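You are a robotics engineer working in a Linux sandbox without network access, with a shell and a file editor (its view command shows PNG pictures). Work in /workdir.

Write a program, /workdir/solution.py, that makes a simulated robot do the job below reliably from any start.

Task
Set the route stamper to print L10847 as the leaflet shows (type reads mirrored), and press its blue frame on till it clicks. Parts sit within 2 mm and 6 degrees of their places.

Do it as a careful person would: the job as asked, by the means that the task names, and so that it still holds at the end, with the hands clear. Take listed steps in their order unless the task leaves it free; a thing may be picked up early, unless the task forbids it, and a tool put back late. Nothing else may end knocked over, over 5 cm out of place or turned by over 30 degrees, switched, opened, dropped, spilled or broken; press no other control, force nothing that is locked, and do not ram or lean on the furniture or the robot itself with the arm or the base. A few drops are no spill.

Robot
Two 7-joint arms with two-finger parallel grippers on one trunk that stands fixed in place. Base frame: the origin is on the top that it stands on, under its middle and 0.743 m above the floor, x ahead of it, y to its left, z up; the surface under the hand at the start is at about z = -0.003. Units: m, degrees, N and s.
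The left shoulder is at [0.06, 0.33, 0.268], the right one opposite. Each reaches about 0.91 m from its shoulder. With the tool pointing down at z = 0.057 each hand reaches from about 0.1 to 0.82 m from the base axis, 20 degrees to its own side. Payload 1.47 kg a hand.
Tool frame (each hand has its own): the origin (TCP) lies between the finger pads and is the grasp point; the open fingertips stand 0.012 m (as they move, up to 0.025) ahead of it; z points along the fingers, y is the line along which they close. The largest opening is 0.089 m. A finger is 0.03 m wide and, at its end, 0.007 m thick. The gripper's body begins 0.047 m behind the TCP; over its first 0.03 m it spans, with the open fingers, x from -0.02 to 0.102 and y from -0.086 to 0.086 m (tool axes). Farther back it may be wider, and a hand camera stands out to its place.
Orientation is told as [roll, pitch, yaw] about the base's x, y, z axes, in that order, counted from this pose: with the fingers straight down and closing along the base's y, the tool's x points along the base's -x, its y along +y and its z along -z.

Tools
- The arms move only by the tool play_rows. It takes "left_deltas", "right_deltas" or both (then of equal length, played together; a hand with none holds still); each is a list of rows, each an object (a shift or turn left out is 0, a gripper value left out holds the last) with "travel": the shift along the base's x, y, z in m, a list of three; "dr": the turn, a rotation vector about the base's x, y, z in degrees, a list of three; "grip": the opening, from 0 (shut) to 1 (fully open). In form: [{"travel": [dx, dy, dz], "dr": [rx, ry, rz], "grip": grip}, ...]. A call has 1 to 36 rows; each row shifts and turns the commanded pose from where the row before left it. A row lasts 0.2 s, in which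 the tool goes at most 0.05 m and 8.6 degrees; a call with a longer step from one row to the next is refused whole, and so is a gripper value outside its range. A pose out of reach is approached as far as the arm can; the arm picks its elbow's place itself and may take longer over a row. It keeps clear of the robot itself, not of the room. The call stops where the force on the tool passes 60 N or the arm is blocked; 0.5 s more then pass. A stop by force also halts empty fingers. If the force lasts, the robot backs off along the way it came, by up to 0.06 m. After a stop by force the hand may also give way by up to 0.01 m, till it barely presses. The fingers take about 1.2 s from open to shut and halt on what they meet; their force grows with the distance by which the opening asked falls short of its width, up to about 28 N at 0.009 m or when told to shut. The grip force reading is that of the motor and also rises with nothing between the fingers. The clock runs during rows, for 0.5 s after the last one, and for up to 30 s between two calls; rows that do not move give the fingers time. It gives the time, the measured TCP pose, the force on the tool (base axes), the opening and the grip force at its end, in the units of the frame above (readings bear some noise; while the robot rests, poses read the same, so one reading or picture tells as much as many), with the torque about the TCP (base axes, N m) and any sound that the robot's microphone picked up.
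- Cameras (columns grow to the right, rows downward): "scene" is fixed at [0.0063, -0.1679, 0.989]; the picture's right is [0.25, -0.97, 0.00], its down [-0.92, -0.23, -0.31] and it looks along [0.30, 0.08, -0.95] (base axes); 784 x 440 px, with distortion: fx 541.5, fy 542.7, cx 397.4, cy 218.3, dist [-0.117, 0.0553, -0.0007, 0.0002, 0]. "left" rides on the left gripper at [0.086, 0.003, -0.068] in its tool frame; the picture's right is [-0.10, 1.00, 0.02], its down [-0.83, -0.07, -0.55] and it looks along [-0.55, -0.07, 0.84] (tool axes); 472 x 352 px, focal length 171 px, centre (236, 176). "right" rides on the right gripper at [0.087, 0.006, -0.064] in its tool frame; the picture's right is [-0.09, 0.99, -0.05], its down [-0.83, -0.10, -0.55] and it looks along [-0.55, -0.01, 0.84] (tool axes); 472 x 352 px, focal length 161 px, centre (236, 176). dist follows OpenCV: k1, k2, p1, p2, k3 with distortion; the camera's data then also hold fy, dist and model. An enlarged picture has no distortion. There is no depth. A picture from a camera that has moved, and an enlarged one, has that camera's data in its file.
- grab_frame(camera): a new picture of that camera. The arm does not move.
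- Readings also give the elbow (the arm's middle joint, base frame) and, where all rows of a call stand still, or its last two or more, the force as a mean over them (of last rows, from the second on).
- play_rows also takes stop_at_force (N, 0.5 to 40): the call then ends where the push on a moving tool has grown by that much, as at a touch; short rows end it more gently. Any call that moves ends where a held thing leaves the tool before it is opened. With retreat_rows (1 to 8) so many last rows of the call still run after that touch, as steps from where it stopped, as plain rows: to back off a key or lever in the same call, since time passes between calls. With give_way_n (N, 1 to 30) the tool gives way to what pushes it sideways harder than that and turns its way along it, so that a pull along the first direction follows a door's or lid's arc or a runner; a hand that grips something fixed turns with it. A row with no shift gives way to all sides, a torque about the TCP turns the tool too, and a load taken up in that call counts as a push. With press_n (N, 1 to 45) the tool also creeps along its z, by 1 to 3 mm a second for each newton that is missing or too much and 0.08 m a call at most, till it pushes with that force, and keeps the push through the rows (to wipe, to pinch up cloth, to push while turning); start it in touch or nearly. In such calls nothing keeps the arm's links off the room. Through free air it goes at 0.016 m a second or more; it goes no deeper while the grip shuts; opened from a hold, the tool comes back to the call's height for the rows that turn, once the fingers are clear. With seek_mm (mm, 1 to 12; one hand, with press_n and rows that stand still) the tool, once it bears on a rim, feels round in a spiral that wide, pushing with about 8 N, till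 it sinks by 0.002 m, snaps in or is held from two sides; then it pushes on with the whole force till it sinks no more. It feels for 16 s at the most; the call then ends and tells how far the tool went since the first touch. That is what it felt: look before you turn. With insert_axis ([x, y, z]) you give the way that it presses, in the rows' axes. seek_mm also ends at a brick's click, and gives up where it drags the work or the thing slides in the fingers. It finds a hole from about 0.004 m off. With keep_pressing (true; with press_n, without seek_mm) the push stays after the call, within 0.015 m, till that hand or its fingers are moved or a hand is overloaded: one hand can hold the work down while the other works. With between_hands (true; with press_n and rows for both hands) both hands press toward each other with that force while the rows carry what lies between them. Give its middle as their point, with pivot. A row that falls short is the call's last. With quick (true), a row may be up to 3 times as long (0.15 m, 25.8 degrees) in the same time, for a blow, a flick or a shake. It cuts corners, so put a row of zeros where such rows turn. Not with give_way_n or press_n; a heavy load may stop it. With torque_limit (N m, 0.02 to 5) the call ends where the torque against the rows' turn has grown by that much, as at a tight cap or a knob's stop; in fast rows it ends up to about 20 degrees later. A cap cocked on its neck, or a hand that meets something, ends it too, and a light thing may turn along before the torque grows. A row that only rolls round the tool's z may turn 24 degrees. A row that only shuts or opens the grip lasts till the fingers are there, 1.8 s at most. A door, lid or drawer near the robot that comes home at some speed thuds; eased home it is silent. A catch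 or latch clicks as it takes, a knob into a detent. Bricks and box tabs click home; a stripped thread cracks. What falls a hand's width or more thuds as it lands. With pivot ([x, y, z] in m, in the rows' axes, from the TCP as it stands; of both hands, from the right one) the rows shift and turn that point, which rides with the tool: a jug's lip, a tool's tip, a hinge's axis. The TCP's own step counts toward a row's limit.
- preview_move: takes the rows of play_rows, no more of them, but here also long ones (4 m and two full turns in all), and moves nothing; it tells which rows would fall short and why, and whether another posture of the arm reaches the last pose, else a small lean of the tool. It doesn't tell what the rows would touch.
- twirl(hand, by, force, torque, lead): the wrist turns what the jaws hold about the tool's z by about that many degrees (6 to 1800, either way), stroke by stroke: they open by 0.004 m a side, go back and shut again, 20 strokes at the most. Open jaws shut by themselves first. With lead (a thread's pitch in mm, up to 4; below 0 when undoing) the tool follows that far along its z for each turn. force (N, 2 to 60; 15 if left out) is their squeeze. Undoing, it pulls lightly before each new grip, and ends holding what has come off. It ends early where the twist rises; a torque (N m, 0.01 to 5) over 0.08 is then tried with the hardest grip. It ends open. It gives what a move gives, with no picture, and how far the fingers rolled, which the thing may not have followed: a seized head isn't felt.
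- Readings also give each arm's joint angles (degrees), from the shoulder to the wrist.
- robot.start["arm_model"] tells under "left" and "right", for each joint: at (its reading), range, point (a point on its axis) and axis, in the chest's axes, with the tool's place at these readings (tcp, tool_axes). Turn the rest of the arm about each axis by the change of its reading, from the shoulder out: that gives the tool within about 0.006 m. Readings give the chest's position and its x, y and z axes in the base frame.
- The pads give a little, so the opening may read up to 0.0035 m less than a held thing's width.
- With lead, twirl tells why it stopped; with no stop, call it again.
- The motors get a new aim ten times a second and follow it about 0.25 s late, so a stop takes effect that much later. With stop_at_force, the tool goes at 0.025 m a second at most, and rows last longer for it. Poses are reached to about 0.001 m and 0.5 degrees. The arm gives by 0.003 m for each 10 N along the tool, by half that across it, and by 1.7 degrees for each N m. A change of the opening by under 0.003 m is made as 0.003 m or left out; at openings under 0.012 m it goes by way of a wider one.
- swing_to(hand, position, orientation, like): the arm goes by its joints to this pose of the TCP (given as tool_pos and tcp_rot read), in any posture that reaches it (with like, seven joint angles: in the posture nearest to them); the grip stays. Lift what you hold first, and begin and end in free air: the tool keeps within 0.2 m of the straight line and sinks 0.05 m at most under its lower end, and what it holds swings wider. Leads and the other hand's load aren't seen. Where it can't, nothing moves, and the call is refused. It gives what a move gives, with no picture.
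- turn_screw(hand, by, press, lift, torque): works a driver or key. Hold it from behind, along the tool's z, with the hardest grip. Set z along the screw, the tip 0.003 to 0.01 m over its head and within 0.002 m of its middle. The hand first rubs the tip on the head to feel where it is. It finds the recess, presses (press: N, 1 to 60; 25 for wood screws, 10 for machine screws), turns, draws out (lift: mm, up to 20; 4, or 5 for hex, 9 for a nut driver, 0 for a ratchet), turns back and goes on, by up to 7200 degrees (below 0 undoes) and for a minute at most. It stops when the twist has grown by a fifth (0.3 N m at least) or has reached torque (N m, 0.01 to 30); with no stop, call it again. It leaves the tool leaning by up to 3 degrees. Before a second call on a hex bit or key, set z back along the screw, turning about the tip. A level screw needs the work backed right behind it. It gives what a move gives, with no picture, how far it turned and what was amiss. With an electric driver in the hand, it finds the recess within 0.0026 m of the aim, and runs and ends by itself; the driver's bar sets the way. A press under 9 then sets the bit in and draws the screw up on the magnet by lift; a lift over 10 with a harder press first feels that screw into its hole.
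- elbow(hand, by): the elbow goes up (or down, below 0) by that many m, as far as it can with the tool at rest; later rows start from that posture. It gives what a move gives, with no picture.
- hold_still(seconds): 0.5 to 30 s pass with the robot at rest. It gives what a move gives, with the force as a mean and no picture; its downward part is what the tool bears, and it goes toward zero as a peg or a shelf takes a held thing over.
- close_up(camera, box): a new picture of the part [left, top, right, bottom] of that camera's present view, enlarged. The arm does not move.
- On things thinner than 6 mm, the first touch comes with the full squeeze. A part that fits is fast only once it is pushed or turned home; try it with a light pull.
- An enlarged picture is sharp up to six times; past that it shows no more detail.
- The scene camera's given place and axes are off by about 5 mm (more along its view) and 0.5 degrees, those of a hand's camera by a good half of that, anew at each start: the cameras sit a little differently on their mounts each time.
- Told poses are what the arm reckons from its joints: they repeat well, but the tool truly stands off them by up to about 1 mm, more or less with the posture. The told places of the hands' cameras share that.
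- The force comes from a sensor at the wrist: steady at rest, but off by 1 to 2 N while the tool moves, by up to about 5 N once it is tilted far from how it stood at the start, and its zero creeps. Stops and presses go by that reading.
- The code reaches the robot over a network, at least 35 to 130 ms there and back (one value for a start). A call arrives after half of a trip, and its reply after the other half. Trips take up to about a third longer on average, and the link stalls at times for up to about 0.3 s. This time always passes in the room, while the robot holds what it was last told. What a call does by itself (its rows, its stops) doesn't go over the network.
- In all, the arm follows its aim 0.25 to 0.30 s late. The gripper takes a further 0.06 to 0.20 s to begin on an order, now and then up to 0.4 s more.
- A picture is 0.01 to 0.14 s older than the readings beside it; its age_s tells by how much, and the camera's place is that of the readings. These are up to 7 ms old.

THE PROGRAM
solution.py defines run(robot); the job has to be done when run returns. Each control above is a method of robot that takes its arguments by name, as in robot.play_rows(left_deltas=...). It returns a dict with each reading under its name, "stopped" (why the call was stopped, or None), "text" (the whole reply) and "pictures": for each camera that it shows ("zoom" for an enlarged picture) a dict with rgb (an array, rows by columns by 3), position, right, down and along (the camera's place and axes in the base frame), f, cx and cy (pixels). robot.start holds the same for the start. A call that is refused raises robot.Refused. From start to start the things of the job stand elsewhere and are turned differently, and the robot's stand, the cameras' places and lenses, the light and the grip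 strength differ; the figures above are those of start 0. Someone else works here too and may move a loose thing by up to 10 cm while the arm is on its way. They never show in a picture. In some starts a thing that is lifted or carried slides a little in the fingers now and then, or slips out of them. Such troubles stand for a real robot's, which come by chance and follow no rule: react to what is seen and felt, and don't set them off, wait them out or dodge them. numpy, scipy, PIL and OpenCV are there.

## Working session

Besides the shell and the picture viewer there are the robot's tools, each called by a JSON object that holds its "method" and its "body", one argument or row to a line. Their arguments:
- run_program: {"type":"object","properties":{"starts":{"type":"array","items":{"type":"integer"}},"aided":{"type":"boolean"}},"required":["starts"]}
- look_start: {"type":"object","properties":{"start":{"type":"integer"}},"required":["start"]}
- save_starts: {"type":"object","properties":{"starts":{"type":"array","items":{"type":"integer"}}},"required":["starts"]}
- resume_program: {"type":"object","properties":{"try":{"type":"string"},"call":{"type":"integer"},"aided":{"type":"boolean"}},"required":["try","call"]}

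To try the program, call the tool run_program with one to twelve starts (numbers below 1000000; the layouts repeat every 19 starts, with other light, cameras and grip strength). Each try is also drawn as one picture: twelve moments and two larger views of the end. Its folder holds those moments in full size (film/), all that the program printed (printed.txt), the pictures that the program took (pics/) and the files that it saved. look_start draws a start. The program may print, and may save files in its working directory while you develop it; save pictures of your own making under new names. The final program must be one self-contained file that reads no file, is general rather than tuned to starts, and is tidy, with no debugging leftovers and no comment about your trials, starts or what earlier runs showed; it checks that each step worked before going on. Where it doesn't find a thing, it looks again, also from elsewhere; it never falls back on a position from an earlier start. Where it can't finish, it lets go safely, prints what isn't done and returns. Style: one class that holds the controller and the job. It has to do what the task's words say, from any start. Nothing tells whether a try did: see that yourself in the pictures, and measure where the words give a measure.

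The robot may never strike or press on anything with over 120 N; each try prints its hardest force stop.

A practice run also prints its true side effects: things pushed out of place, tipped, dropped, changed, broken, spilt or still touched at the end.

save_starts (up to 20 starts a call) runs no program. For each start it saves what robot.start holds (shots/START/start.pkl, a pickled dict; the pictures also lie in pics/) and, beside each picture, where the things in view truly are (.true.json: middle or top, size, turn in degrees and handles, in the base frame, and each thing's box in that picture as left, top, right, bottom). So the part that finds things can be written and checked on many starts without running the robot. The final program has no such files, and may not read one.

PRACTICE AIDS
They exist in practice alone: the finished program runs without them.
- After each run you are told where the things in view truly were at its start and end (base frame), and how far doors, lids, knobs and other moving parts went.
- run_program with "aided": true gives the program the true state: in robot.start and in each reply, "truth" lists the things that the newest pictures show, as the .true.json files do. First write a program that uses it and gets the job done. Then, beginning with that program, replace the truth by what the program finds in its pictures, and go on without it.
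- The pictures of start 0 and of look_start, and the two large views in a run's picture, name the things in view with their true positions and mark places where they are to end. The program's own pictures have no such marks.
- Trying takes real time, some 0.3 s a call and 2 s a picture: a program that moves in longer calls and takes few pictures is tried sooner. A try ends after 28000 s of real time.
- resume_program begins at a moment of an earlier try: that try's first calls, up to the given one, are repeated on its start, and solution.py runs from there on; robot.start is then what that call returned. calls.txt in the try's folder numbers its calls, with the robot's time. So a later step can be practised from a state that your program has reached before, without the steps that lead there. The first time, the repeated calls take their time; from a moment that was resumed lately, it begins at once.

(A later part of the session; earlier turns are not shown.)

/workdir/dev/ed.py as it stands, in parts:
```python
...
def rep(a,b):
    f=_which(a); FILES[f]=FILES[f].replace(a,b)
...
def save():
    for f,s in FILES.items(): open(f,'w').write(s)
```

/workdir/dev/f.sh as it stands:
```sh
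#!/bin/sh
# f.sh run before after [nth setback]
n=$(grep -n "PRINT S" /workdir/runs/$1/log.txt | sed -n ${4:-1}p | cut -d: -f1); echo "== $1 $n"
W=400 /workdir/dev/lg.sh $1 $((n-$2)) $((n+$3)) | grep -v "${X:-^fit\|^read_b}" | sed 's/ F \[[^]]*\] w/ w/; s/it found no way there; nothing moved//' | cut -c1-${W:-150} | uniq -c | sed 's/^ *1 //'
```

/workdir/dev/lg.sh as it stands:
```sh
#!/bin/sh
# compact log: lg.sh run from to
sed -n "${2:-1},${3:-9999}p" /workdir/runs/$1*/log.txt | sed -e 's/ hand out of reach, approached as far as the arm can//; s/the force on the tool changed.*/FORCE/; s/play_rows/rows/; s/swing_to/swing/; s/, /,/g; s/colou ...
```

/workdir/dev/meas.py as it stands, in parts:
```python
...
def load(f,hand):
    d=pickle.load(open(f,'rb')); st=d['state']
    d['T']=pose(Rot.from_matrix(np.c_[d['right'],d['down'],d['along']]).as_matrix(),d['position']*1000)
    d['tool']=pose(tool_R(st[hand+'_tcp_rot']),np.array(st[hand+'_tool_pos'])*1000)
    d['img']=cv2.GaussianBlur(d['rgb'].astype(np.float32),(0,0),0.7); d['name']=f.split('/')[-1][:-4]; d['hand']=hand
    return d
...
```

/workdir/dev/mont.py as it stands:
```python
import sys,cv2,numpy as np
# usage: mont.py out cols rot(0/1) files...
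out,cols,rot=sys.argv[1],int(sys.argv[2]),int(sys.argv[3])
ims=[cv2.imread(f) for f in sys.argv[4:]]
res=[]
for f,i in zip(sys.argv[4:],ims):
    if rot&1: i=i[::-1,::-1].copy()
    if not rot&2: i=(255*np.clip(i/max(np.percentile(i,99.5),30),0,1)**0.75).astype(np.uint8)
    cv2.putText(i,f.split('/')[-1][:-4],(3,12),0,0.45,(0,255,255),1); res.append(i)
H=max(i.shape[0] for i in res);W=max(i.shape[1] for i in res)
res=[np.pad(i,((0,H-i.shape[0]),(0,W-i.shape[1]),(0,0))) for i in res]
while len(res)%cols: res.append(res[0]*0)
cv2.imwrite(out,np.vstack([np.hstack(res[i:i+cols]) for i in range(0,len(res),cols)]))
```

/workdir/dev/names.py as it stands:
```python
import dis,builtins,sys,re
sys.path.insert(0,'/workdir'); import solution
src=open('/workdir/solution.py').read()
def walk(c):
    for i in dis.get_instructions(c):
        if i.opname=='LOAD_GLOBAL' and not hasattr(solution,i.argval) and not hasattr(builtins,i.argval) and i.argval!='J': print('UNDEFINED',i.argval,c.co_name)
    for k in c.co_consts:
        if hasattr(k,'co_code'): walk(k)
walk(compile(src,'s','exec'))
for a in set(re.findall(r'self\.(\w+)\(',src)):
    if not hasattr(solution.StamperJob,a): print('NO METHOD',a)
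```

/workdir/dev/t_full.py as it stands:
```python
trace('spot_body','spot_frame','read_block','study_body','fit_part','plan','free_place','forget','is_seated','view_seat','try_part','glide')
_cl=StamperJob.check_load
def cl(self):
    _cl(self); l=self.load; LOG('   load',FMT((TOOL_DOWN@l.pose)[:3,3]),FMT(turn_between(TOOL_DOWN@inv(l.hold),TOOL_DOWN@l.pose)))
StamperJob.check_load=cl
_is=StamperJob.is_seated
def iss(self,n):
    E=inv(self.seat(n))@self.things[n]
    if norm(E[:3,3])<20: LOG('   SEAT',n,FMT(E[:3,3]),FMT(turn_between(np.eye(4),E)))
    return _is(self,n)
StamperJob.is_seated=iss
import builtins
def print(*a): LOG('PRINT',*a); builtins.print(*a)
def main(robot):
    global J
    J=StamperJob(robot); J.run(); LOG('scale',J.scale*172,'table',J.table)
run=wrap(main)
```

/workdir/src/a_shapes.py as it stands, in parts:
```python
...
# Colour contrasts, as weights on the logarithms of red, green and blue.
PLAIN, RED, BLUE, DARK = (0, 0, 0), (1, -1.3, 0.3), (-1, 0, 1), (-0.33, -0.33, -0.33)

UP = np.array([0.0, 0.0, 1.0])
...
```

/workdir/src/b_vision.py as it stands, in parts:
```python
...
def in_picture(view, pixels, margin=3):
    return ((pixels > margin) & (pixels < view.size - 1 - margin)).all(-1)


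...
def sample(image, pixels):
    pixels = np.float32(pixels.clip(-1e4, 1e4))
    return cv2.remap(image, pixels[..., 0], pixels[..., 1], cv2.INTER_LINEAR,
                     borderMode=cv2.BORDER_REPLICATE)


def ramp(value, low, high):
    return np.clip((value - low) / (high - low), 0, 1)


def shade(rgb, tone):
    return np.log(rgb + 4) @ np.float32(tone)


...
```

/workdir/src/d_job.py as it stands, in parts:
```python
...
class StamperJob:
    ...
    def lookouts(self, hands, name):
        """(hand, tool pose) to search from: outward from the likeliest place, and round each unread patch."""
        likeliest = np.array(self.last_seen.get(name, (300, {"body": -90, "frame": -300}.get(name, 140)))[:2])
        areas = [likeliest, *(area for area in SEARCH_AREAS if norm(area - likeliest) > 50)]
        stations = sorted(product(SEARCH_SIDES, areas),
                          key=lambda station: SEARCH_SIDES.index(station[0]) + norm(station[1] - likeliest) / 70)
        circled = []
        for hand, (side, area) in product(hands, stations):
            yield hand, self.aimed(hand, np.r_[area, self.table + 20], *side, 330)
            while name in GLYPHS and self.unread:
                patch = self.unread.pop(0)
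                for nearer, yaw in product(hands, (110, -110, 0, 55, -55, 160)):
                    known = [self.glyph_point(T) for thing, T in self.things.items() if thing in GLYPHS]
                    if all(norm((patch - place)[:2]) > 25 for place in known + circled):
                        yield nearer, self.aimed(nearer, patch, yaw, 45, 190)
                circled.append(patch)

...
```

```bash
cd /workdir; sed -n 70,110p src/b_vision.py
```

```text
def match_outline(view, feature, z, rings):
    """Poses on the level z where the outline is filled by the feature, the best ones first."""
    rgb, seen = top_view(view, z)
    evidence, yaws = np.float32((feature(rgb) - 0.3) * seen), range(0, 360, 4)
    half = int(norm(np.vstack(rings), axis=1).max() / MAP_CELL) + 10
    scores = []
    for yaw in yaws:
        inside = np.zeros((2 * half + 1,) * 2, np.float32)
        cv2.fillPoly(inside, [np.int32(np.round(ring @ turn(z=yaw)[:2, :2].T / MAP_CELL + half))
                              for ring in rings], 1)
        around = cv2.dilate(inside, cv2.getStructuringElement(cv2.MORPH_ELLIPSE, (15, 15))) - inside
        scores.append(cv2.filter2D(evidence, -1, inside / inside.sum() - around / around.sum(),
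                                   borderType=cv2.BORDER_CONSTANT))
    best, which, found = np.max(scores, 0), np.argmax(scores, 0), []
    while len(found) < 4 and best.max() > 0.2:
        cell = np.unravel_index(best.argmax(), best.shape)
        found.append(shift(*MAP_GRID[cell], z) @ turn(z=yaws[which[cell]]))
        best[norm(MAP_GRID - MAP_GRID[cell], axis=2) < 70] = 0
    return found


def match_leaflet(views, z, xs, ys, yaws, inset):
    """(score, x, y, yaw) of the leaflet's foot where its drawings stand out best from the paper."""
    border = np.array([(u, 0, w) for u, w in product((-1, -0.4, 0.4, 1), (-1, 1))])
    rings = np.array([np.vstack([
        apply(turn(x=-LEAFLET_LEAN) @ shift(x, 0, up) @ turn(y=skew),
              border * (length / 2 + out, 0, height / 2 + out))
        for x, up, length, height, skew in LEAFLET_DRAWINGS]) for out in (-inset, inset)])
    places, found = np.array(list(product(xs, ys, [z]))), []
    for yaw in yaws:
        score = 0
        for view in views:
            inner, outer = (pixels_of(view, places[:, None] + ring) for ring in apply(turn(z=yaw), rings))
            ink = shade(view.image, (-1.5, 0, 0.75))
            score += (ramp(sample(ink, inner) - sample(ink, outer), -0.5, 0.5) * 2 - 1) \
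                * in_picture(view, outer)
        score = score.mean(1)
        found.append((score.max(), *places[score.argmax(), :2], yaw))
    return max(found)
```

```bash
cd /workdir && cat dev/judge.py; python3 dev/judge.py 035; cat build.sh
```

```text
# judge.py RUN... : compact verdict from the last truth in rec.pkl (aided runs)
import sys,glob,pickle,numpy as np
N={'letter l':'L','figure one':'1','figure zero':'0','figure eight':'8','figure four':'4','figure seven':'7'}
for run in sys.argv[1:]:
  for d in sorted(glob.glob(f'/workdir/runs/{run}*')):
    st,log=pickle.load(open(d+'/rec.pkl','rb')); first={};last={}
    for o in [st]+[l[2] for l in log]:
        if isinstance(o,dict):
            for t in o.get('truth') or []: first.setdefault(t['name'],t); last[t['name']]=t
    L=open(d+'/log.txt').read().split('\n')
    el=[o for _,_,o in log if isinstance(o,dict) and 'left_elbow' in o]
    print(d[14:],len(log),'calls; refused',sum('REFUSED' in l for l in L),'stops',sum('stopped in' in l for l in L),'elbow y',max(o['left_elbow'][1] for o in el),min(o['right_elbow'][1] for o in el),
      'maxF',round(max(np.linalg.norm(o[h+'_ft_force']) for o in el for h in('left','right')),1))
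    for i,l in enumerate(L):
        if 'TRUTH' in l and not any(k in l for k in N) or 'PRINT S' in l or 'Trace' in l: print('   ',i+1,l[:130])
        elif "['" in l and 'snap' not in l and "['hardest" not in l and "['stops" not in l: print('   ',i+1,l[l.index("['"):].replace(' hand out of reach, approached as far as the arm can','')[:90])
035_start115 364 calls; refused 1 stops 3 elbow y 0.3789 -0.386 maxF 21.0
    76 ['left: row 1 (row 1: the arm would meet the other arm; short by 0.012 m and 0.0 degrees)'
035_start116 340 calls; refused 3 stops 1 elbow y 0.4049 -0.4421 maxF 10.6
    383 PRINT Setback with the frame: the fingers met something.
035_start127 453 calls; refused 0 stops 4 elbow y 0.4982 -0.3389 maxF 9.2
    101 PRINT Setback with block 1: it slipped out of the fingers.
    122 PRINT Setback with block 1: it is not where it was seen.
035_start128 726 calls; refused 12 stops 3 elbow y 0.466 -0.573 maxF 9.8
    138 PRINT Setback with block 0: it is not where it was seen.
    329 PRINT Setback with block 7: it slipped out of the fingers.
    377 PRINT Setback with block 7: it is not where it was seen.
    502 PRINT Setback with block 7: the arm does not get there.
035_start129 317 calls; refused 0 stops 4 elbow y 0.39 -0.3571 maxF 22.1
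035_start134 446 calls; refused 1 stops 2 elbow y 0.4052 -0.388 maxF 10.4
    104 ['left: row 3 (row 3: the arm would meet the other arm; short by 0.01 m and 0.0 degrees)']
    106 ['left: row 1 (row 1: the arm would meet the other arm; short by 0.008 m and 0.0 degrees)'
#!/bin/sh
# debug build; "./build.sh final" gives the clean one
cd /workdir
if [ "$1" = final ]; then cat src/*.py > solution.py; else cat src/*.py dev/dbg.py dev/t_full.py > solution.py; fi
python3 dev/names.py
```

```bash
cd /workdir && python3 - <<'E'
import json,glob
for n in sorted(int(d.split('/')[1]) for d in glob.glob('shots/*') if d.split('/')[1].isdigit()):
    th={}
    for f in glob.glob(f'shots/{n}/pics/*.true.json'):
        j=json.load(open(f))
        for t in (j if isinstance(j,list) else j.get('things',[])):
            th[t['name']]=t
    b=th.get('route stamper body'); l=th.get('route stamper leaflet')
    print(n,n%19,{k:v for k,v in (b or {}).items() if k in('middle','turn','turned','turn_deg')}, (l or {}).get('turn'))
print(b)
E
```

```text
0 0 {} None
1 1 {} None
2 2 {} None
3 3 {} None
4 4 {} None
5 5 {} None
6 6 {} None
7 7 {} None
8 8 {} None
9 9 {} None
10 10 {} None
11 11 {} None
12 12 {} None
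13 13 {} None
14 14 {} None
15 15 {} None
16 16 {} None
17 17 {} None
18 18 {} None
19 0 {} None
24 5 {} None
30 11 {} None
36 17 {} None
38 0 {} None
43 5 {} None
49 11 {} None
55 17 {} None
1005 17 {} None
2006 11 {} None
{'name': 'route stamper body', 'centre': [0.356, -0.125, 0.024], 'size': [0.181, 0.055, 0.048], 'yaw': 42.0, 'tilt': 0, 'foot_top_z': [0.0, 0.047], 'box': [0, 51, 124, 148]}
```

```bash
cd /workdir && python3 - <<'E'
import json,glob
for n in range(19):
    th={}
    for f in glob.glob(f'shots/{n}/pics/*.true.json'):
        j=json.load(open(f))
        for t in (j if isinstance(j,list) else j.get('things',[])):
            th[t['name']]=t
    b=th.get('route stamper body'); l=th.get('route stamper leaflet')
    print(n,b and (b['centre'],b['yaw']), l and l['yaw'])
E
```

```text
0 ([0.331, -0.159, 0.02], -179.0) -94.0
1 ([0.218, -0.18, 0.023], 2.0) -91.0
2 ([0.229, -0.151, 0.014], -92.0) -96.0
3 ([0.325, -0.055, 0.019], -95.0) -81.0
4 ([0.363, -0.074, 0.012], -125.0) -80.0
5 ([0.288, -0.064, 0.014], -80.0) -82.0
6 ([0.285, -0.046, 0.018], 82.0) -62.0
7 ([0.249, -0.206, 0.021], 171.0) -105.0
8 ([0.314, 0.039, 0.015], -68.0) -101.0
9 ([0.289, -0.097, 0.021], -89.0) -78.0
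10 ([0.305, -0.079, 0.019], 93.0) -76.0
11 ([0.356, -0.125, 0.024], 42.0) -89.0
12 ([0.286, -0.088, 0.021], 2.0) -97.0
13 ([0.262, 0.014, 0.013], -123.0) -97.0
14 ([0.305, -0.09, 0.018], -3.0) -99.0
15 ([0.235, -0.123, 0.015], -121.0) -87.0
16 ([0.258, -0.041, 0.02], -77.0) -75.0
17 ([0.334, -0.144, 0.019], 139.0) -99.0
18 ([0.195, -0.007, 0.017], 168.0) -82.0
```

View /workdir/start0/pics/000_scene.png

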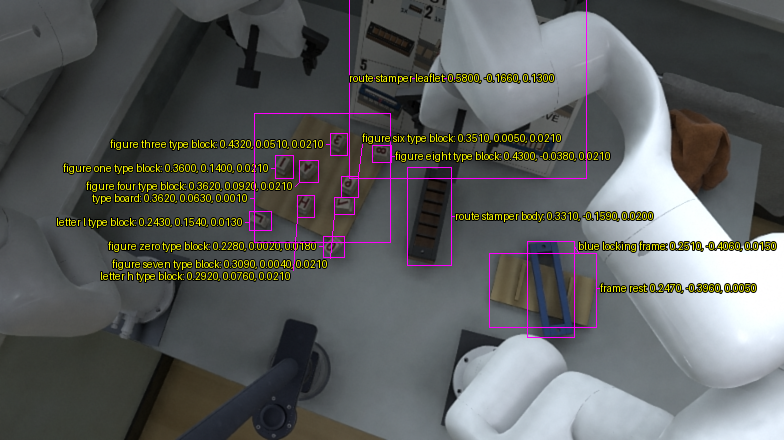

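```bash
cd /workdir && ls; ls dev; ls *.png dev/*.png /tmp/*.png 2>/dev/null | head -80; ls runs | head -20; ls runs/00[1-3]*/pics | head -60
```

```text
build.sh
dev
pics
runs
shots
solution.py
src
start0
v
base.py
blockM.pkl
dbg.py
ed.py
f.sh
frames.pkl
g.sh
judge.py
kin.py
leaflets.pkl
lg.sh
m_block.py
m_body.py
m_fing.py
m_fing2.py
m_frame.py
m_glyph.py
m_glyph2.py
meas.py
mont.py
names.py
rep.py
swings.py
t_cover.py
t_first.py
t_flip.py
t_frames.py
t_full.py
t_plan.py
t_probe.py
t_probe2.py
t_quant.py
t_survey.py
/tmp/a.png
/tmp/b.png
/tmp/m.png
002_start0
004_start0
005_start5
006_start3
007_start3
008_start3
009_start3
010_start3
011_start3
012_start3
013_start3
014_start2
014_start3
014_start4
015_start2
016_start2
017_start0
017_start2
017_start5
018_start1
000_left.json
000_left.png
000_right.json
000_right.png
000_scene.json
000_scene.png
002_right.json
002_right.png
003_zoom.json
003_zoom.png
004_zoom.json
004_zoom.png
005_zoom.json
005_zoom.png
006_zoom.json
006_zoom.png
007_zoom.json
007_zoom.png
008_zoom.json
008_zoom.png
009_zoom.json
009_zoom.png
010_zoom.json
010_zoom.png
012_right.json
012_right.png
013_zoom.json
013_zoom.png
014_zoom.json
014_zoom.png
015_zoom.json
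015_zoom.png
018_right.json
018_right.png
019_zoom.json
019_zoom.png
020_zoom.json
020_zoom.png
021_zoom.json
021_zoom.png
023_right.json
023_right.png
024_zoom.json
024_zoom.png
028_left.json
028_left.png
029_zoom.json
029_zoom.png
030_zoom.json
030_zoom.png
031_zoom.json
031_zoom.png
032_zoom.json
032_zoom.png
033_zoom.json
033_zoom.png
034_zoom.json
034_zoom.png
035_zoom.json
035_zoom.png
```

```bash
cd /workdir && ls v | head -60; python3 dev/mont.py /tmp/m.png 3 0 runs/002_start0/pics/00[3-9]_zoom.png runs/002_start0/pics/010_zoom.png runs/002_start0/pics/013_zoom.png; python3 -c "
from PIL import Image; print(Image.open('/tmp/m.png').size)"
```

```text
a.png
b.png
b_body-90.png
b_body-90_0.png
b_body-90_1.png
b_body-90_2.png
b_body0.png
b_body0_0.png
b_body0_1.png
b_body0_2.png
b_body135.png
b_body135_0.png
b_body135_1.png
b_body135_2.png
b_body180.png
b_body180_0.png
b_body180_1.png
b_body180_2.png
b_body60.png
b_body60_0.png
b_body60_1.png
b_body60_2.png
b_body90.png
b_body90_0.png
b_body90_1.png
b_body90_2.png
c.png
f_frame-120.png
f_frame-120_0.png
f_frame-120_1.png
f_frame-60.png
f_frame-60_0.png
f_frame-60_1.png
f_frame100.png
f_frame100_0.png
f_frame100_1.png
f_frame180.png
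f_frame180_0.png
f_frame180_1.png
g_fing0.35_-1.png
g_fing0.35_1.png
g_fing0.6_-1.png
g_fing0.6_1.png
g_fing0_-1.png
g_fing0_1.png
g_fing1_-1.png
g_fing1_1.png
k_blk_four.png
k_blk_one.png
k_blk_seven.png
k_blk_six.png
k_blk_three.png
k_four-150.png
k_four-80.png
k_four0.png
k_four140.png
k_four70.png
k_top_eight.png
k_top_four.png
k_top_h.png
(1416, 1056)
```

View /tmp/m.png

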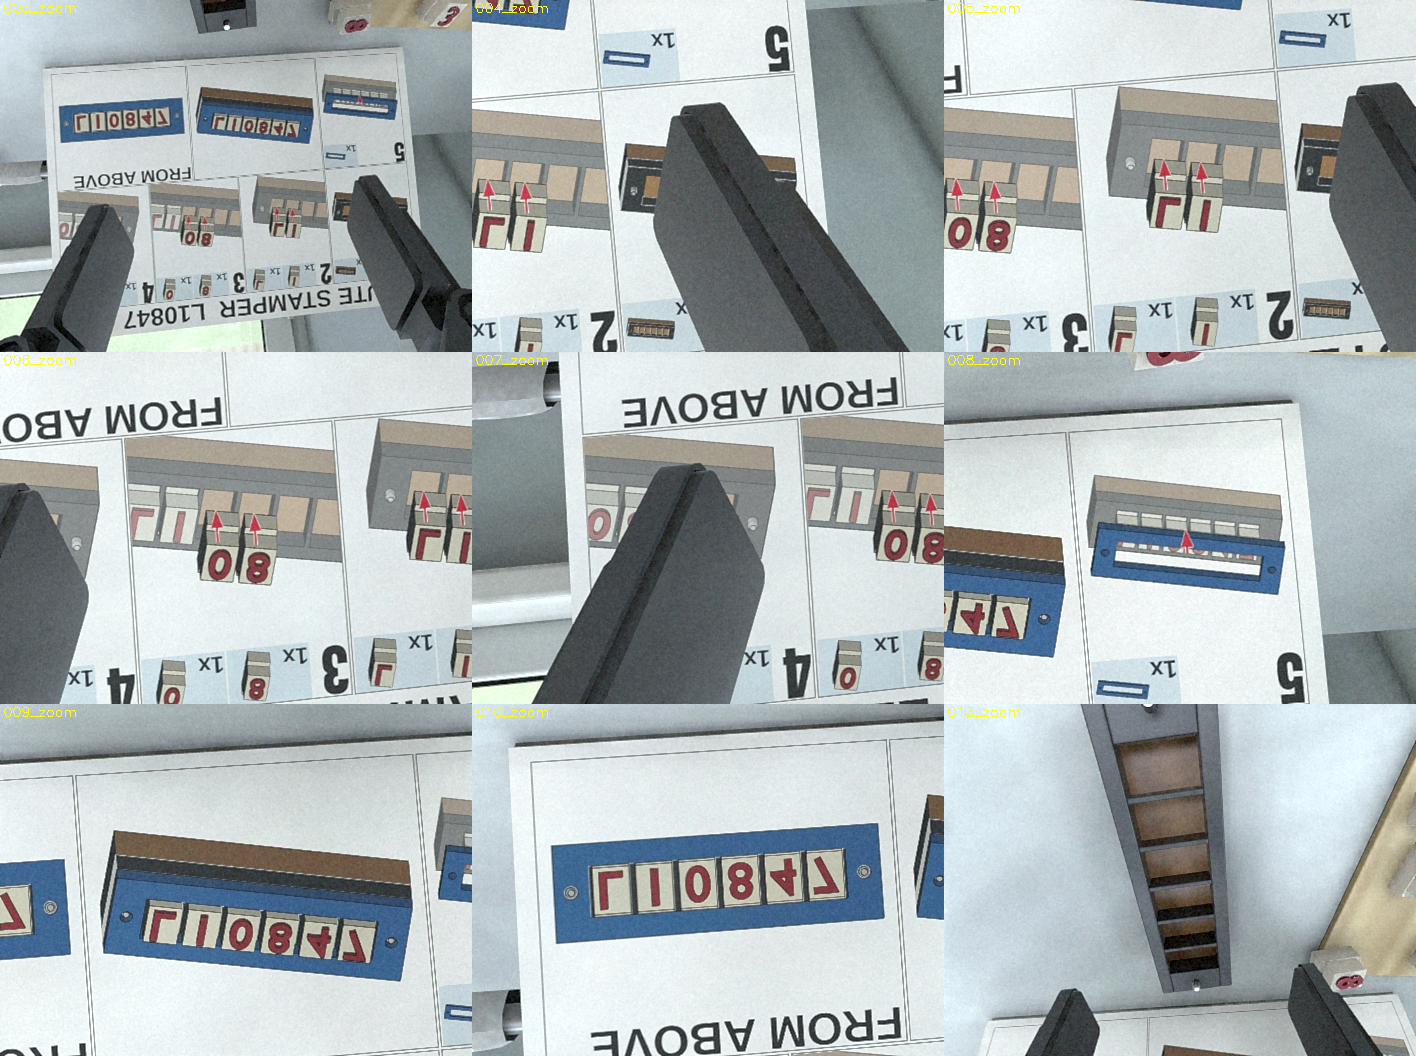

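```bash
cd /workdir && cat dev/g.sh; C=170 dev/g.sh 035_start128 300 540 | cut -c1-170 | head -150
```

```text
#!/bin/sh
# g.sh run from to : compact log without fits
W=420 /workdir/dev/lg.sh $1 $2 $3 | grep -v "${X:-^fit\|^read_b}" | sed 's/ F \[[^]]*\] w/ w/; s/it found no way there; nothing moved//' | cut -c1-${C:-140} | uniq -c | sed 's/^ *1 //'
 SEAT 4 [0.75,-0.02,-0.85] [0.0,0.0,0.02]
is_seated 4 -> True
try_part 4 -> True
 [255] rows right 211.0 [0.2666,-0.089,0.1442] [0.0,-0.4,-3.0] [59,-24,-9,155,-5,49,-123] w 0.034 
 [256] swing right 213.4 [0.3894,-0.4804,0.5354] [0.0,0.1,-124.7] [-22,-8,-2,73,0,115,-80] w 0.034 
plan 7 -> {hold:(-4.6,0.0,41.1) yaw 180.0 tilt 180.0 width:25.75 cost:1.97 hand:left name:7}
 [262] swing left 219.2 [0.4078,0.0187,0.1437] [-0.1,-0.2,-68.7] [41,5,1,125,0,49,153] w 0.034 
 [263] rows left 220.9 [0.4072,0.0192,0.0867] [-0.1,-0.3,-68.8] [41,11,1,128,0,40,153] w 0.034 
forget 7 -> None
plan 7 -> {hold:(-4.6,0.0,41.1) yaw 180.0 tilt 180.0 width:25.75 cost:0.47 hand:left name:7}
is_seated 7 -> False
 [272] rows left 223.4 [0.4072,0.0192,0.0867] [-0.1,-0.2,-68.8] [41,11,1,128,0,40,153] w 0.0372 
 [273] rows left 224.6 [0.4094,0.0198,0.0866] [-0.1,-0.2,-68.8] [40,12,1,128,0,40,153] w 0.0372 
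 [274] rows left 227.9 [0.4086,0.0198,0.0437] [-0.1,-0.2,-68.8] [40,17,1,129,0,33,153] w 0.0372 
 [276] rows left 229.9 [0.4087,0.0197,0.0439] [0.1,0.2,-68.8] [41,17,1,129,-1,34,154] w 0.026 
 [277] rows left 231.6 [0.4085,0.0197,0.1064] [0.1,0.2,-68.7] [41,9,1,127,0,44,153] w 0.026 
 [278] rows left 234.2 [0.3732,-0.0031,0.1062] [0.2,0.2,-131.1] [39,8,8,130,-2,43,97] w 0.016 stopped in row 9 (left hand): the held thing left the tool; the commanded p 
PRINT Setback with block 7: it slipped out of the fingers.
 [281] rows left 236.8 [0.3729,-0.0027,0.1446] [0.2,0.2,-131.0] [38,4,8,128,-1,49,97] w 0.016 
 [282] swing left 241.8 [0.3968,-0.0001,0.2674] [-0.1,8.1,23.4] [29,2,12,108,7,74,-118] w 0.016 
 [289] swing left 243.7 [0.4635,-0.0158,0.2671] [0.1,8.1,27.4] [36,14,2,93,7,77,-117] w 0.016 
 [296] swing left 249.2 [0.406,0.0768,0.2532] [0.1,-17.0,-116.9] [30,-9,-2,124,18,66,83] w 0.016 
 [303] swing left 254.7 [0.3231,-0.0933,0.2668] [0.0,7.9,9.7] [52,7,3,102,7,75,-117] w 0.016 
 [310] swing left 258.1 [0.3298,0.2508,0.5605] [-0.2,0.4,89.9] [17,-19,-1,78,0,121,-74] w 0.016 
 [312] swing right 262.1 [0.5202,-0.4961,0.1476] [0.2,-26.8,52.3] [-24,8,-6,124,37,50,73] w 0.034 
 [313] rows right 263.4 [0.5198,-0.4963,0.1383] [0.2,-26.8,52.4] [-30,9,0,125,37,49,73] w 0.034 
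 [320] rows right 265.0 [0.5197,-0.4963,0.1478] [0.1,-26.8,52.4] [-29,8,0,125,36,50,74] w 0.034 
 [321] swing right 266.5 [0.5391,-0.5027,0.1476] [0.1,-27.2,107.5] [-28,27,0,94,19,80,38] w 0.034 
 [322] rows right 267.8 [0.5385,-0.5031,0.1387] [0.1,-27.2,107.3] [-28,28,0,95,19,79,37] w 0.034 
 [328] rows right 269.3 [0.539,-0.5027,0.148] [0.2,-27.2,107.3] [-28,27,0,94,19,80,38] w 0.034 
 [329] swing right 272.5 [0.39,-0.4798,0.5355] [0.2,0.1,-124.8] [-27,-8,2,73,0,115,-80] w 0.034 
 [331] swing left 276.6 [0.4671,0.0622,0.2526] [0.0,-17.1,-112.7] [19,1,8,113,19,66,86] w 0.016 
 [338] swing left 279.4 [0.3669,-0.0047,0.2686] [-0.1,3.0,-76.9] [29,-2,19,112,-1,73,151] w 0.016 
 [345] swing left 286.6 [0.3225,0.1466,0.2673] [0.0,7.9,31.9] [5,-30,20,136,17,78,-130] w 0.016 
 [352] swing left 292.3 [0.3505,-0.0193,0.253] [0.1,-17.1,-130.1] [35,-5,7,120,19,66,84] w 0.016 
 [359] swing left 295.2 [0.4334,-0.0221,0.2684] [0.1,3.1,-72.6] [44,9,0,98,-2,75,152] w 0.016 
 [366] swing left 299.8 [0.4377,-0.0617,0.2528] [-0.2,-16.8,133.3] [44,30,3,70,-2,97,0] w 0.016 
plan 7 -> {hold:(-18.9,-0.0,17.9) yaw 0.0 tilt 101.1 width:35.16 cost:15.28 hand:left name:7}
 [377] swing left 303.4 [0.3537,-0.019,0.1469] [0.4,-12.2,91.4] [52,10,1,117,-8,63,-31] w 0.016 
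 [378] rows left 305.1 [0.3542,-0.0195,0.0897] [0.4,-12.1,91.5] [51,16,2,120,-9,55,-30] w 0.016 
forget 7 -> None
plan 7 -> {hold:(-19.1,0.0,18.0) yaw -0.0 tilt 101.6 width:35.16 cost:17.33 hand:left name:7}
is_seated 7 -> False
 [385] rows left 308.2 [0.3542,-0.0196,0.0899] [0.4,-12.1,91.5] [51,16,2,120,-9,55,-30] w 0.046 
 [386] rows left 309.4 [0.3526,-0.0187,0.0879] [-0.1,-12.1,92.1] [52,16,2,121,-9,54,-29] w 0.046 
 [387] rows left 313.9 [0.3525,-0.0188,0.0228] [-0.1,-12.1,92.1] [51,23,1,122,-11,45,-27] w 0.046 
forget 7 -> None
PRINT Setback with block 7: it is not where it was seen.
 [389] rows left 315.7 [0.3526,-0.0188,0.0883] [-0.2,-12.0,92.1] [51,15,2,121,-9,54,-29] w 0.046 
 [391] rows left 317.1 [0.3525,-0.0187,0.1457] [-0.2,-12.0,92.1] [50,10,3,118,-8,63,-30] w 0.046 
 [392] swing left 319.7 [0.3758,0.0011,0.2669] [0.1,7.9,21.8] [40,-1,3,112,8,73,-118] w 0.046 
 [399] swing left 325.2 [0.3879,0.0787,0.2533] [0.2,-17.0,-118.6] [26,-12,2,127,19,66,82] w 0.046 
 [406] swing left 330.7 [0.4629,-0.0159,0.2669] [-0.1,7.9,27.1] [34,13,4,94,6,77,-117] w 0.046 
 [413] swing left 332.7 [0.3231,-0.0928,0.2668] [-0.1,7.9,9.8] [52,7,3,102,7,75,-117] w 0.046 
 [421] swing left 339.6 [0.3455,-0.002,0.2684] [0.1,2.8,-78.3] [45,-6,5,116,-1,72,152] w 0.046 
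 [430] swing left 347.0 [0.3227,0.1456,0.267] [0.0,7.9,31.5] [6,-30,20,136,17,78,-130] w 0.046 
 [437] swing left 352.8 [0.4668,0.0622,0.2529] [0.0,-16.9,-112.5] [17,1,10,113,18,66,86] w 0.046 
 [444] swing left 354.9 [0.3504,-0.0194,0.2527] [0.1,-16.8,-130.5] [41,-5,2,120,19,66,84] w 0.046 
 [451] swing left 358.1 [0.4149,-0.0616,0.253] [0.0,-16.8,131.3] [47,26,1,76,-1,95,0] w 0.046 
 [459] swing left 362.1 [0.3296,0.2504,0.5599] [0.0,0.1,90.1] [17,-19,-1,78,0,121,-73] w 0.046 
plan 7 -> {hold:(-18.9,-0.0,17.9) yaw -0.0 tilt 101.1 width:35.16 cost:18.04 hand:right name:7}
 [463] swing right 367.1 [0.3539,-0.0195,0.1463] [0.6,-11.9,91.5] [41,-6,2,140,15,39,120] w 0.034 
 [464] rows right 368.8 [0.3541,-0.0193,0.0886] [0.6,-11.9,91.6] [41,2,3,143,19,29,116] w 0.034 
forget 7 -> None
 [468] rows right 370.9 [0.3543,-0.0195,0.1468] [0.5,-11.9,91.6] [40,-6,3,140,15,39,120] w 0.034 
 [469] swing right 375.6 [0.3902,-0.4803,0.5351] [0.1,-0.2,-125.2] [-20,-8,-4,73,-1,115,-79] w 0.034 
plan 7 -> {hold:(-15.8,-0.0,13.5) yaw -180.0 tilt 89.2 width:35.16 cost:19.07 hand:left name:7}
 [473] swing left 378.2 [0.3523,-0.0146,0.1418] [0.1,-0.2,92.3] [40,3,10,128,-1,49,-37] w 0.046 
 [474] rows left 379.9 [0.3535,-0.0144,0.0853] [0.1,-0.1,92.3] [40,10,10,131,-3,40,-36] w 0.046 
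plan 7 -> {hold:(-15.7,0.0,13.4) yaw 180.0 tilt 88.8 width:35.16 cost:17.57 hand:left name:7}
is_seated 7 -> False
 [481] rows left 382.6 [0.3535,-0.0145,0.0854] [0.1,-0.1,92.3] [40,10,10,131,-3,40,-36] w 0.046 
 [482] rows left 383.9 [0.3522,-0.0141,0.0853] [-0.4,-0.1,92.3] [40,9,10,132,-3,39,-36] w 0.046 
 [483] rows left 388.4 [0.352,-0.0143,0.0198] [-0.4,-0.1,92.3] [40,19,9,133,-6,29,-33] w 0.046 
 [485] rows left 390.4 [0.352,-0.0144,0.02] [-0.4,-0.1,92.3] [40,19,9,133,-6,29,-33] w 0.0352 
 [486] rows left 392.1 [0.3517,-0.0137,0.0883] [-0.4,0.0,92.3] [39,9,11,132,-3,39,-36] w 0.0352 
free_place -> (180.0,22.0,20.9) yaw -90.0 tilt 179.0
 [490] rows left 395.9 [0.1802,0.0224,0.0885] [0.0,-0.9,89.9] [49,-12,21,155,7,38,-26] w 0.0352 
glide left -> True
 [491] rows left 398.9 [0.18,0.0219,0.0304] [0.0,-1.0,89.9] [47,0,22,157,0,24,-21] w 0.0352 
TRUTH moved figure seven type block [181. 20. 15.] [180. 20. 6.]
 [492] rows left 401.0 [0.1798,0.0218,0.021] [0.0,-1.0,89.9] [46,2,22,157,-3,22,-19] w 0.0352 
 [493] rows left 402.7 [0.1798,0.0218,0.0209] [0.0,-1.0,89.9] [46,2,22,157,-3,22,-19] w 0.0431 
 [494] rows left 404.3 [0.18,0.0217,0.0864] [-0.1,-0.9,89.9] [48,-12,22,155,7,37,-26] w 0.0431 
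forget 7 -> None
try_part 7 -> False
 [496] rows left 405.8 [0.1797,0.0223,0.1427] [0.0,-0.9,89.9] [49,-21,20,151,9,49,-28] w 0.0431 
 [497] swing left 408.9 [0.202,0.03,0.2675] [0.1,8.1,2.0] [6,-36,42,132,29,84,-142] w 0.0431 
 [504] swing left 414.5 [0.2392,0.0989,0.2528] [0.0,-17.0,-138.1] [14,-38,20,144,29,79,64] w 0.0431 
 [511] swing left 419.8 [0.3302,0.2503,0.5602] [0.1,0.2,90.1] [18,-19,-1,78,0,121,-73] w 0.0431 
 [513] swing right 422.2 [0.4078,-0.3878,0.1472] [-0.2,-26.8,-82.7] [3,-16,1,150,-36,50,-69] w 0.034 
 [514] rows right 423.5 [0.4085,-0.387,0.1382] [-0.1,-27.0,-82.7] [3,-15,1,151,-37,49,-68] w 0.034 
 [521] rows right 425.7 [0.408,-0.3874,0.2178] [-0.1,-26.9,-82.7] [5,-24,1,145,-30,62,-76] w 0.034 
 [522] swing right 429.6 [0.3943,-0.4255,0.2179] [0.1,-26.8,57.2] [-29,-25,-2,146,30,62,77] w 0.034 
 [523] rows right 431.4 [0.3938,-0.4249,0.1385] [0.0,-26.7,57.4] [-27,-16,-2,152,36,48,68] w 0.034 
 [530] rows right 433.0 [0.3937,-0.4257,0.1478] [0.0,-26.7,57.3] [-28,-18,-2,152,35,50,69] w 0.034 
 [531] swing right 434.6 [0.4132,-0.4294,0.148] [0.0,-27.1,112.4] [-23,2,-3,128,18,72,32] w 0.034 
 [532] rows right 435.9 [0.4126,-0.4298,0.1389] [0.1,-27.1,112.2] [-23,3,-3,129,19,70,32] w 0.034 
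 [539] rows right 437.6 [0.4136,-0.4297,0.1475] [0.1,-27.0,112.2] [-23,2,-3,128,19,72,32] w 0.034 
 [540] swing right 441.3 [0.3916,-0.3951,0.1478] [-0.2,-27.1,-32.7] [7,-35,-19,168,-50,27,-117] w 0.034 
 [541] rows right 442.6 [0.3916,-0.3948,0.1386] [-0.2,-27.0,-32.8] [6,-32,-19,169,-52,25,-115] w 0.034 
 [547] rows right 444.1 [0.3913,-0.3951,0.1476] [-0.1,-27.1,-32.8] [7,-35,-19,168,-50,27,-117] w 0.034 
 [548] swing right 446.8 [0.3899,-0.48,0.5352] [0.2,0.0,-124.8] [-21,-8,-3,73,0,115,-79] w 0.034 
 [550] swing left 451.6 [0.173,0.0362,0.2677] [0.0,3.0,-97.9] [10,-46,45,136,28,84,122] w 0.0431 
 [557] swing left 458.4 [0.2137,0.1917,0.2672] [0.1,8.0,23.0] [8,-56,17,150,19,92,-141] w 0.0431 
 [564] swing left 460.5 [0.3226,0.1459,0.2668] [0.1,8.0,31.6] [5,-30,20,136,17,78,-130] w 0.0431 
 [571] swing left 463.0 [0.3235,-0.0931,0.2672] [0.1,7.9,9.6] [53,7,2,102,7,75,-117] w 0.0431 
plan 7 -> {hold:(-20.5,-0.1,24.0) yaw 0.0 tilt 117.0 width:35.16 cost:13.15 hand:left name:7}
 [581] swing left 467.1 [0.1809,0.0107,0.1472] [0.5,-28.1,90.6] [66,4,8,126,-7,78,-12] w 0.0431 
 [582] rows left 468.8 [0.181,0.0109,0.09] [0.6,-28.0,90.5] [72,10,2,129,-8,69,-11] w 0.0431 
forget 7 -> None
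plan 7 -> {hold:(-20.7,-0.0,24.3) yaw -0.0 tilt 117.8 width:35.16 cost:11.65 hand:left name:7}
is_seated 7 -> False
 [589] rows left 471.0 [0.1809,0.0109,0.0901] [0.6,-28.0,90.5] [72,10,2,129,-8,69,-11] w 0.0464 
 [590] rows left 472.3 [0.1796,0.0111,0.09] [0.0,-28.0,91.3] [72,9,2,129,-8,69,-10] w 0.0464 
 [591] rows left 476.7 [0.18,0.0114,0.0245] [0.0,-28.0,91.3] [71,18,2,131,-9,59,-9] w 0.0464 
 [593] rows left 478.8 [0.1799,0.0114,0.0245] [0.0,-28.0,90.8] [71,18,2,131,-9,59,-9] w 0.0352 
 [594] rows left 480.4 [0.1797,0.0115,0.0944] [0.0,-28.0,90.8] [71,9,3,129,-8,70,-10] w 0.0352 
free_place -> (170.5,63.6,23.0) yaw 60.0 tilt 125.3
glide left -> False
 [598] rows left 484.0 [0.1795,0.012,0.1517] [0.0,-28.0,90.8] [70,3,4,126,-7,79,-12] w 0.0352 
 [599] swing left 486.2 [0.3296,0.1654,0.3498] [0.1,0.1,148.6] [3,-34,20,126,11,87,-12] w 0.0352 
      9 REFUSED swing 
 [610] rows left 489.8 [0.3299,0.1654,0.3892] [0.2,0.0,148.5] [3,-32,19,118,10,93,-12] w 0.0352 
      3 REFUSED swing 
glide left -> False
PRINT Setback with block 7: the arm does not get there.
free_place -> (166.4,70.5,23.0) yaw 150.0 tilt 125.3
 [617] rows left 497.6 [0.1661,0.0702,0.092] [-0.1,54.6,-30.2] [60,20,-8,124,20,89,-169] w 0.0352 
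glide left -> True
 [618] rows left 500.7 [0.1663,0.0706,0.0329] [0.0,54.6,-30.1] [60,28,-8,124,21,82,-172] w 0.0352 
TRUTH moved figure seven type block [151. 80. 22.] [151. 80. 12.]
 [619] rows left 502.7 [0.1661,0.0707,0.0228] [0.0,54.6,-30.2] [60,29,-8,124,21,81,-173] w 0.0352 
 [620] rows left 504.6 [0.1661,0.0707,0.0228] [0.0,54.6,-30.2] [60,29,-8,124,21,81,-173] w 0.0435 
 [621] rows left 506.3 [0.1664,0.0711,0.0882] [-0.1,54.5,-30.1] [59,20,-7,125,19,89,-169] w 0.0435 
 [622] rows left 507.9 [0.1664,0.0709,0.1451] [0.0,54.5,-30.2] [58,13,-7,123,18,96,-166] w 0.0435 
 [623] swing left 510.7 [0.3298,0.25,0.5604] [0.0,-0.1,90.3] [17,-19,0,78,0,122,-73] w 0.0435 
plan 7 -> {hold:(-4.6,0.0,41.1) yaw 180.0 tilt 180.0 width:25.75 cost:4.98 hand:right name:7}
 [629] swing right 515.9 [0.1506,0.079,0.1454] [-0.1,7.4,149.8] [62,-2,18,133,-8,52,116] w 0.034 
 [630] rows right 517.5 [0.1509,0.0797,0.0877] [-0.1,7.3,149.8] [62,6,18,136,-13,42,120] w 0.034 
forget 7 -> None
plan 7 -> {hold:(-4.6,0.0,41.1) yaw 180.0 tilt 180.0 width:25.75 cost:3.40 hand:right name:7}
 [639] rows right 520.0 [0.1508,0.0798,0.1456] [-0.1,7.3,149.8] [61,-1,19,133,-8,51,116] w 0.034 
 [640] swing right 521.2 [0.1568,0.076,0.1432] [0.0,0.1,150.0] [75,-3,1,136,0,48,107] w 0.034 
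 [641] rows right 522.9 [0.1569,0.0758,0.0865] [0.0,0.1,149.9] [74,4,2,139,0,38,107] w 0.034 
forget 7 -> None
plan 7 -> {hold:(-4.6,0.0,41.1) yaw 180.0 tilt 180.0 width:25.75 cost:3.40 hand:right name:7}
is_seated 7 -> False
 [650] rows right 525.5 [0.1569,0.0759,0.0866] [0.0,0.1,149.9] [74,4,2,139,0,38,107] w 0.0372 
 [651] rows right 526.8 [0.1569,0.0759,0.0866] [0.0,0.1,149.9] [74,4,2,139,0,38,107] w 0.0372 
```

```bash
cd /workdir && cat dev/ed.py && python3 - <<'E'
exec(open('/workdir/dev/ed.py').read())
rep('''            ink = shade(view.image, (-1.5, 0, 0.75))
            score += (ramp(sample(ink, inner) - sample(ink, outer), -0.5, 0.5) * 2 - 1) \\
                * in_picture(view, outer)
''','''            ink = shade(view.image, INK)
            contrast = np.clip(2 * (sample(ink, inner) - sample(ink, outer)), -1, 1)
            score += contrast * in_picture(view, outer)
''')
rep('''PLAIN, RED, BLUE, DARK = (0, 0, 0), (1, -1.3, 0.3), (-1, 0, 1), (-0.33, -0.33, -0.33)
''','''PLAIN, RED, BLUE = (0, 0, 0), (1, -1.3, 0.3), (-1, 0, 1)
DARK, INK = (-0.33, -0.33, -0.33), (-1.5, 0, 0.75)
''')
rep('''                patch = self.unread.pop(0)
                for nearer''','''                patch = self.unread.pop(0)
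                if norm(patch[:2] - likeliest) > 380:
                    continue
                for nearer''')
rep('outward from the likeliest place, and round each unread patch.','outward from the likeliest place, and round unread patches near it.')
save()
E
./build.sh; awk 'length>120{print FILENAME": "FNR": "length}' src/*.py; C=200 dev/f.sh 035_start116 14 6
```

```text
import glob
FILES={f:open(f).read() for f in sorted(glob.glob('/workdir/src/*.py'))}
def _which(a):
    fs=[f for f,s in FILES.items() if a in s]; assert len(fs)==1 and FILES[fs[0]].count(a)==1,(len(fs),a); return fs[0]
def rep(a,b):
    f=_which(a); FILES[f]=FILES[f].replace(a,b)
def cut(a,b,new):
    f=_which(a); s=FILES[f]; i=s.index(a); j=s.index(b,i+1) if b else len(s); FILES[f]=s[:i]+new+s[j:]
def save():
    for f,s in FILES.items(): open(f,'w').write(s)
== 035_start116 383
plan frame -> {hold:(50.4,0.0,26.1) yaw 180.0 tilt 166.0 width:50.30 cost:8.52 hand:left name:frame}
 [275] swing left 244.7 [0.2132,-0.3343,0.1437] [0.6,12.8,79.0] [74,38,2,81,6,50,-29] w 0.0318 
 [276] rows left 246.3 [0.2131,-0.3342,0.0874] [0.6,12.9,79.0] [74,42,2,84,6,43,-30] w 0.0326 
plan frame -> {hold:(50.4,0.0,26.1) yaw 180.0 tilt 166.0 width:50.30 cost:7.02 hand:left name:frame}
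is_seated frame -> False
 [284] rows left 251.6 [0.213,-0.3342,0.0875] [0.6,12.9,78.8] [74,42,3,84,6,43,-30] w 0.0611 
 [285] rows left 252.8 [0.2133,-0.3324,0.0837] [0.0,13.9,78.7] [74,41,3,86,6,40,-30] w 0.0611 
 [286] rows left 256.0 [0.2132,-0.3329,0.0408] [0.0,14.0,78.7] [73,46,3,86,6,36,-31] w 0.0611 ["left: row 13 (row 13: the arm would meet the robot's b
forget frame -> None
PRINT Setback with the frame: the fingers met something.
 [287] rows left 257.4 [0.2133,-0.3328,0.0843] [-0.1,14.0,78.7] [73,41,3,86,6,40,-30] w 0.0611 
 [288] rows left 258.6 [0.2126,-0.3327,0.141] [-0.1,14.0,78.7] [73,37,4,84,5,47,-29] w 0.0611 
 [289] swing left 261.7 [0.33,0.2498,0.5598] [0.1,0.0,90.0] [17,-19,0,78,0,122,-73] w 0.0611 
 [291] swing right 264.4 [0.197,-0.4033,0.2627] [0.3,8.0,-90.1] [-36,-66,-1,156,5,94,-126] w 0.0888 
```

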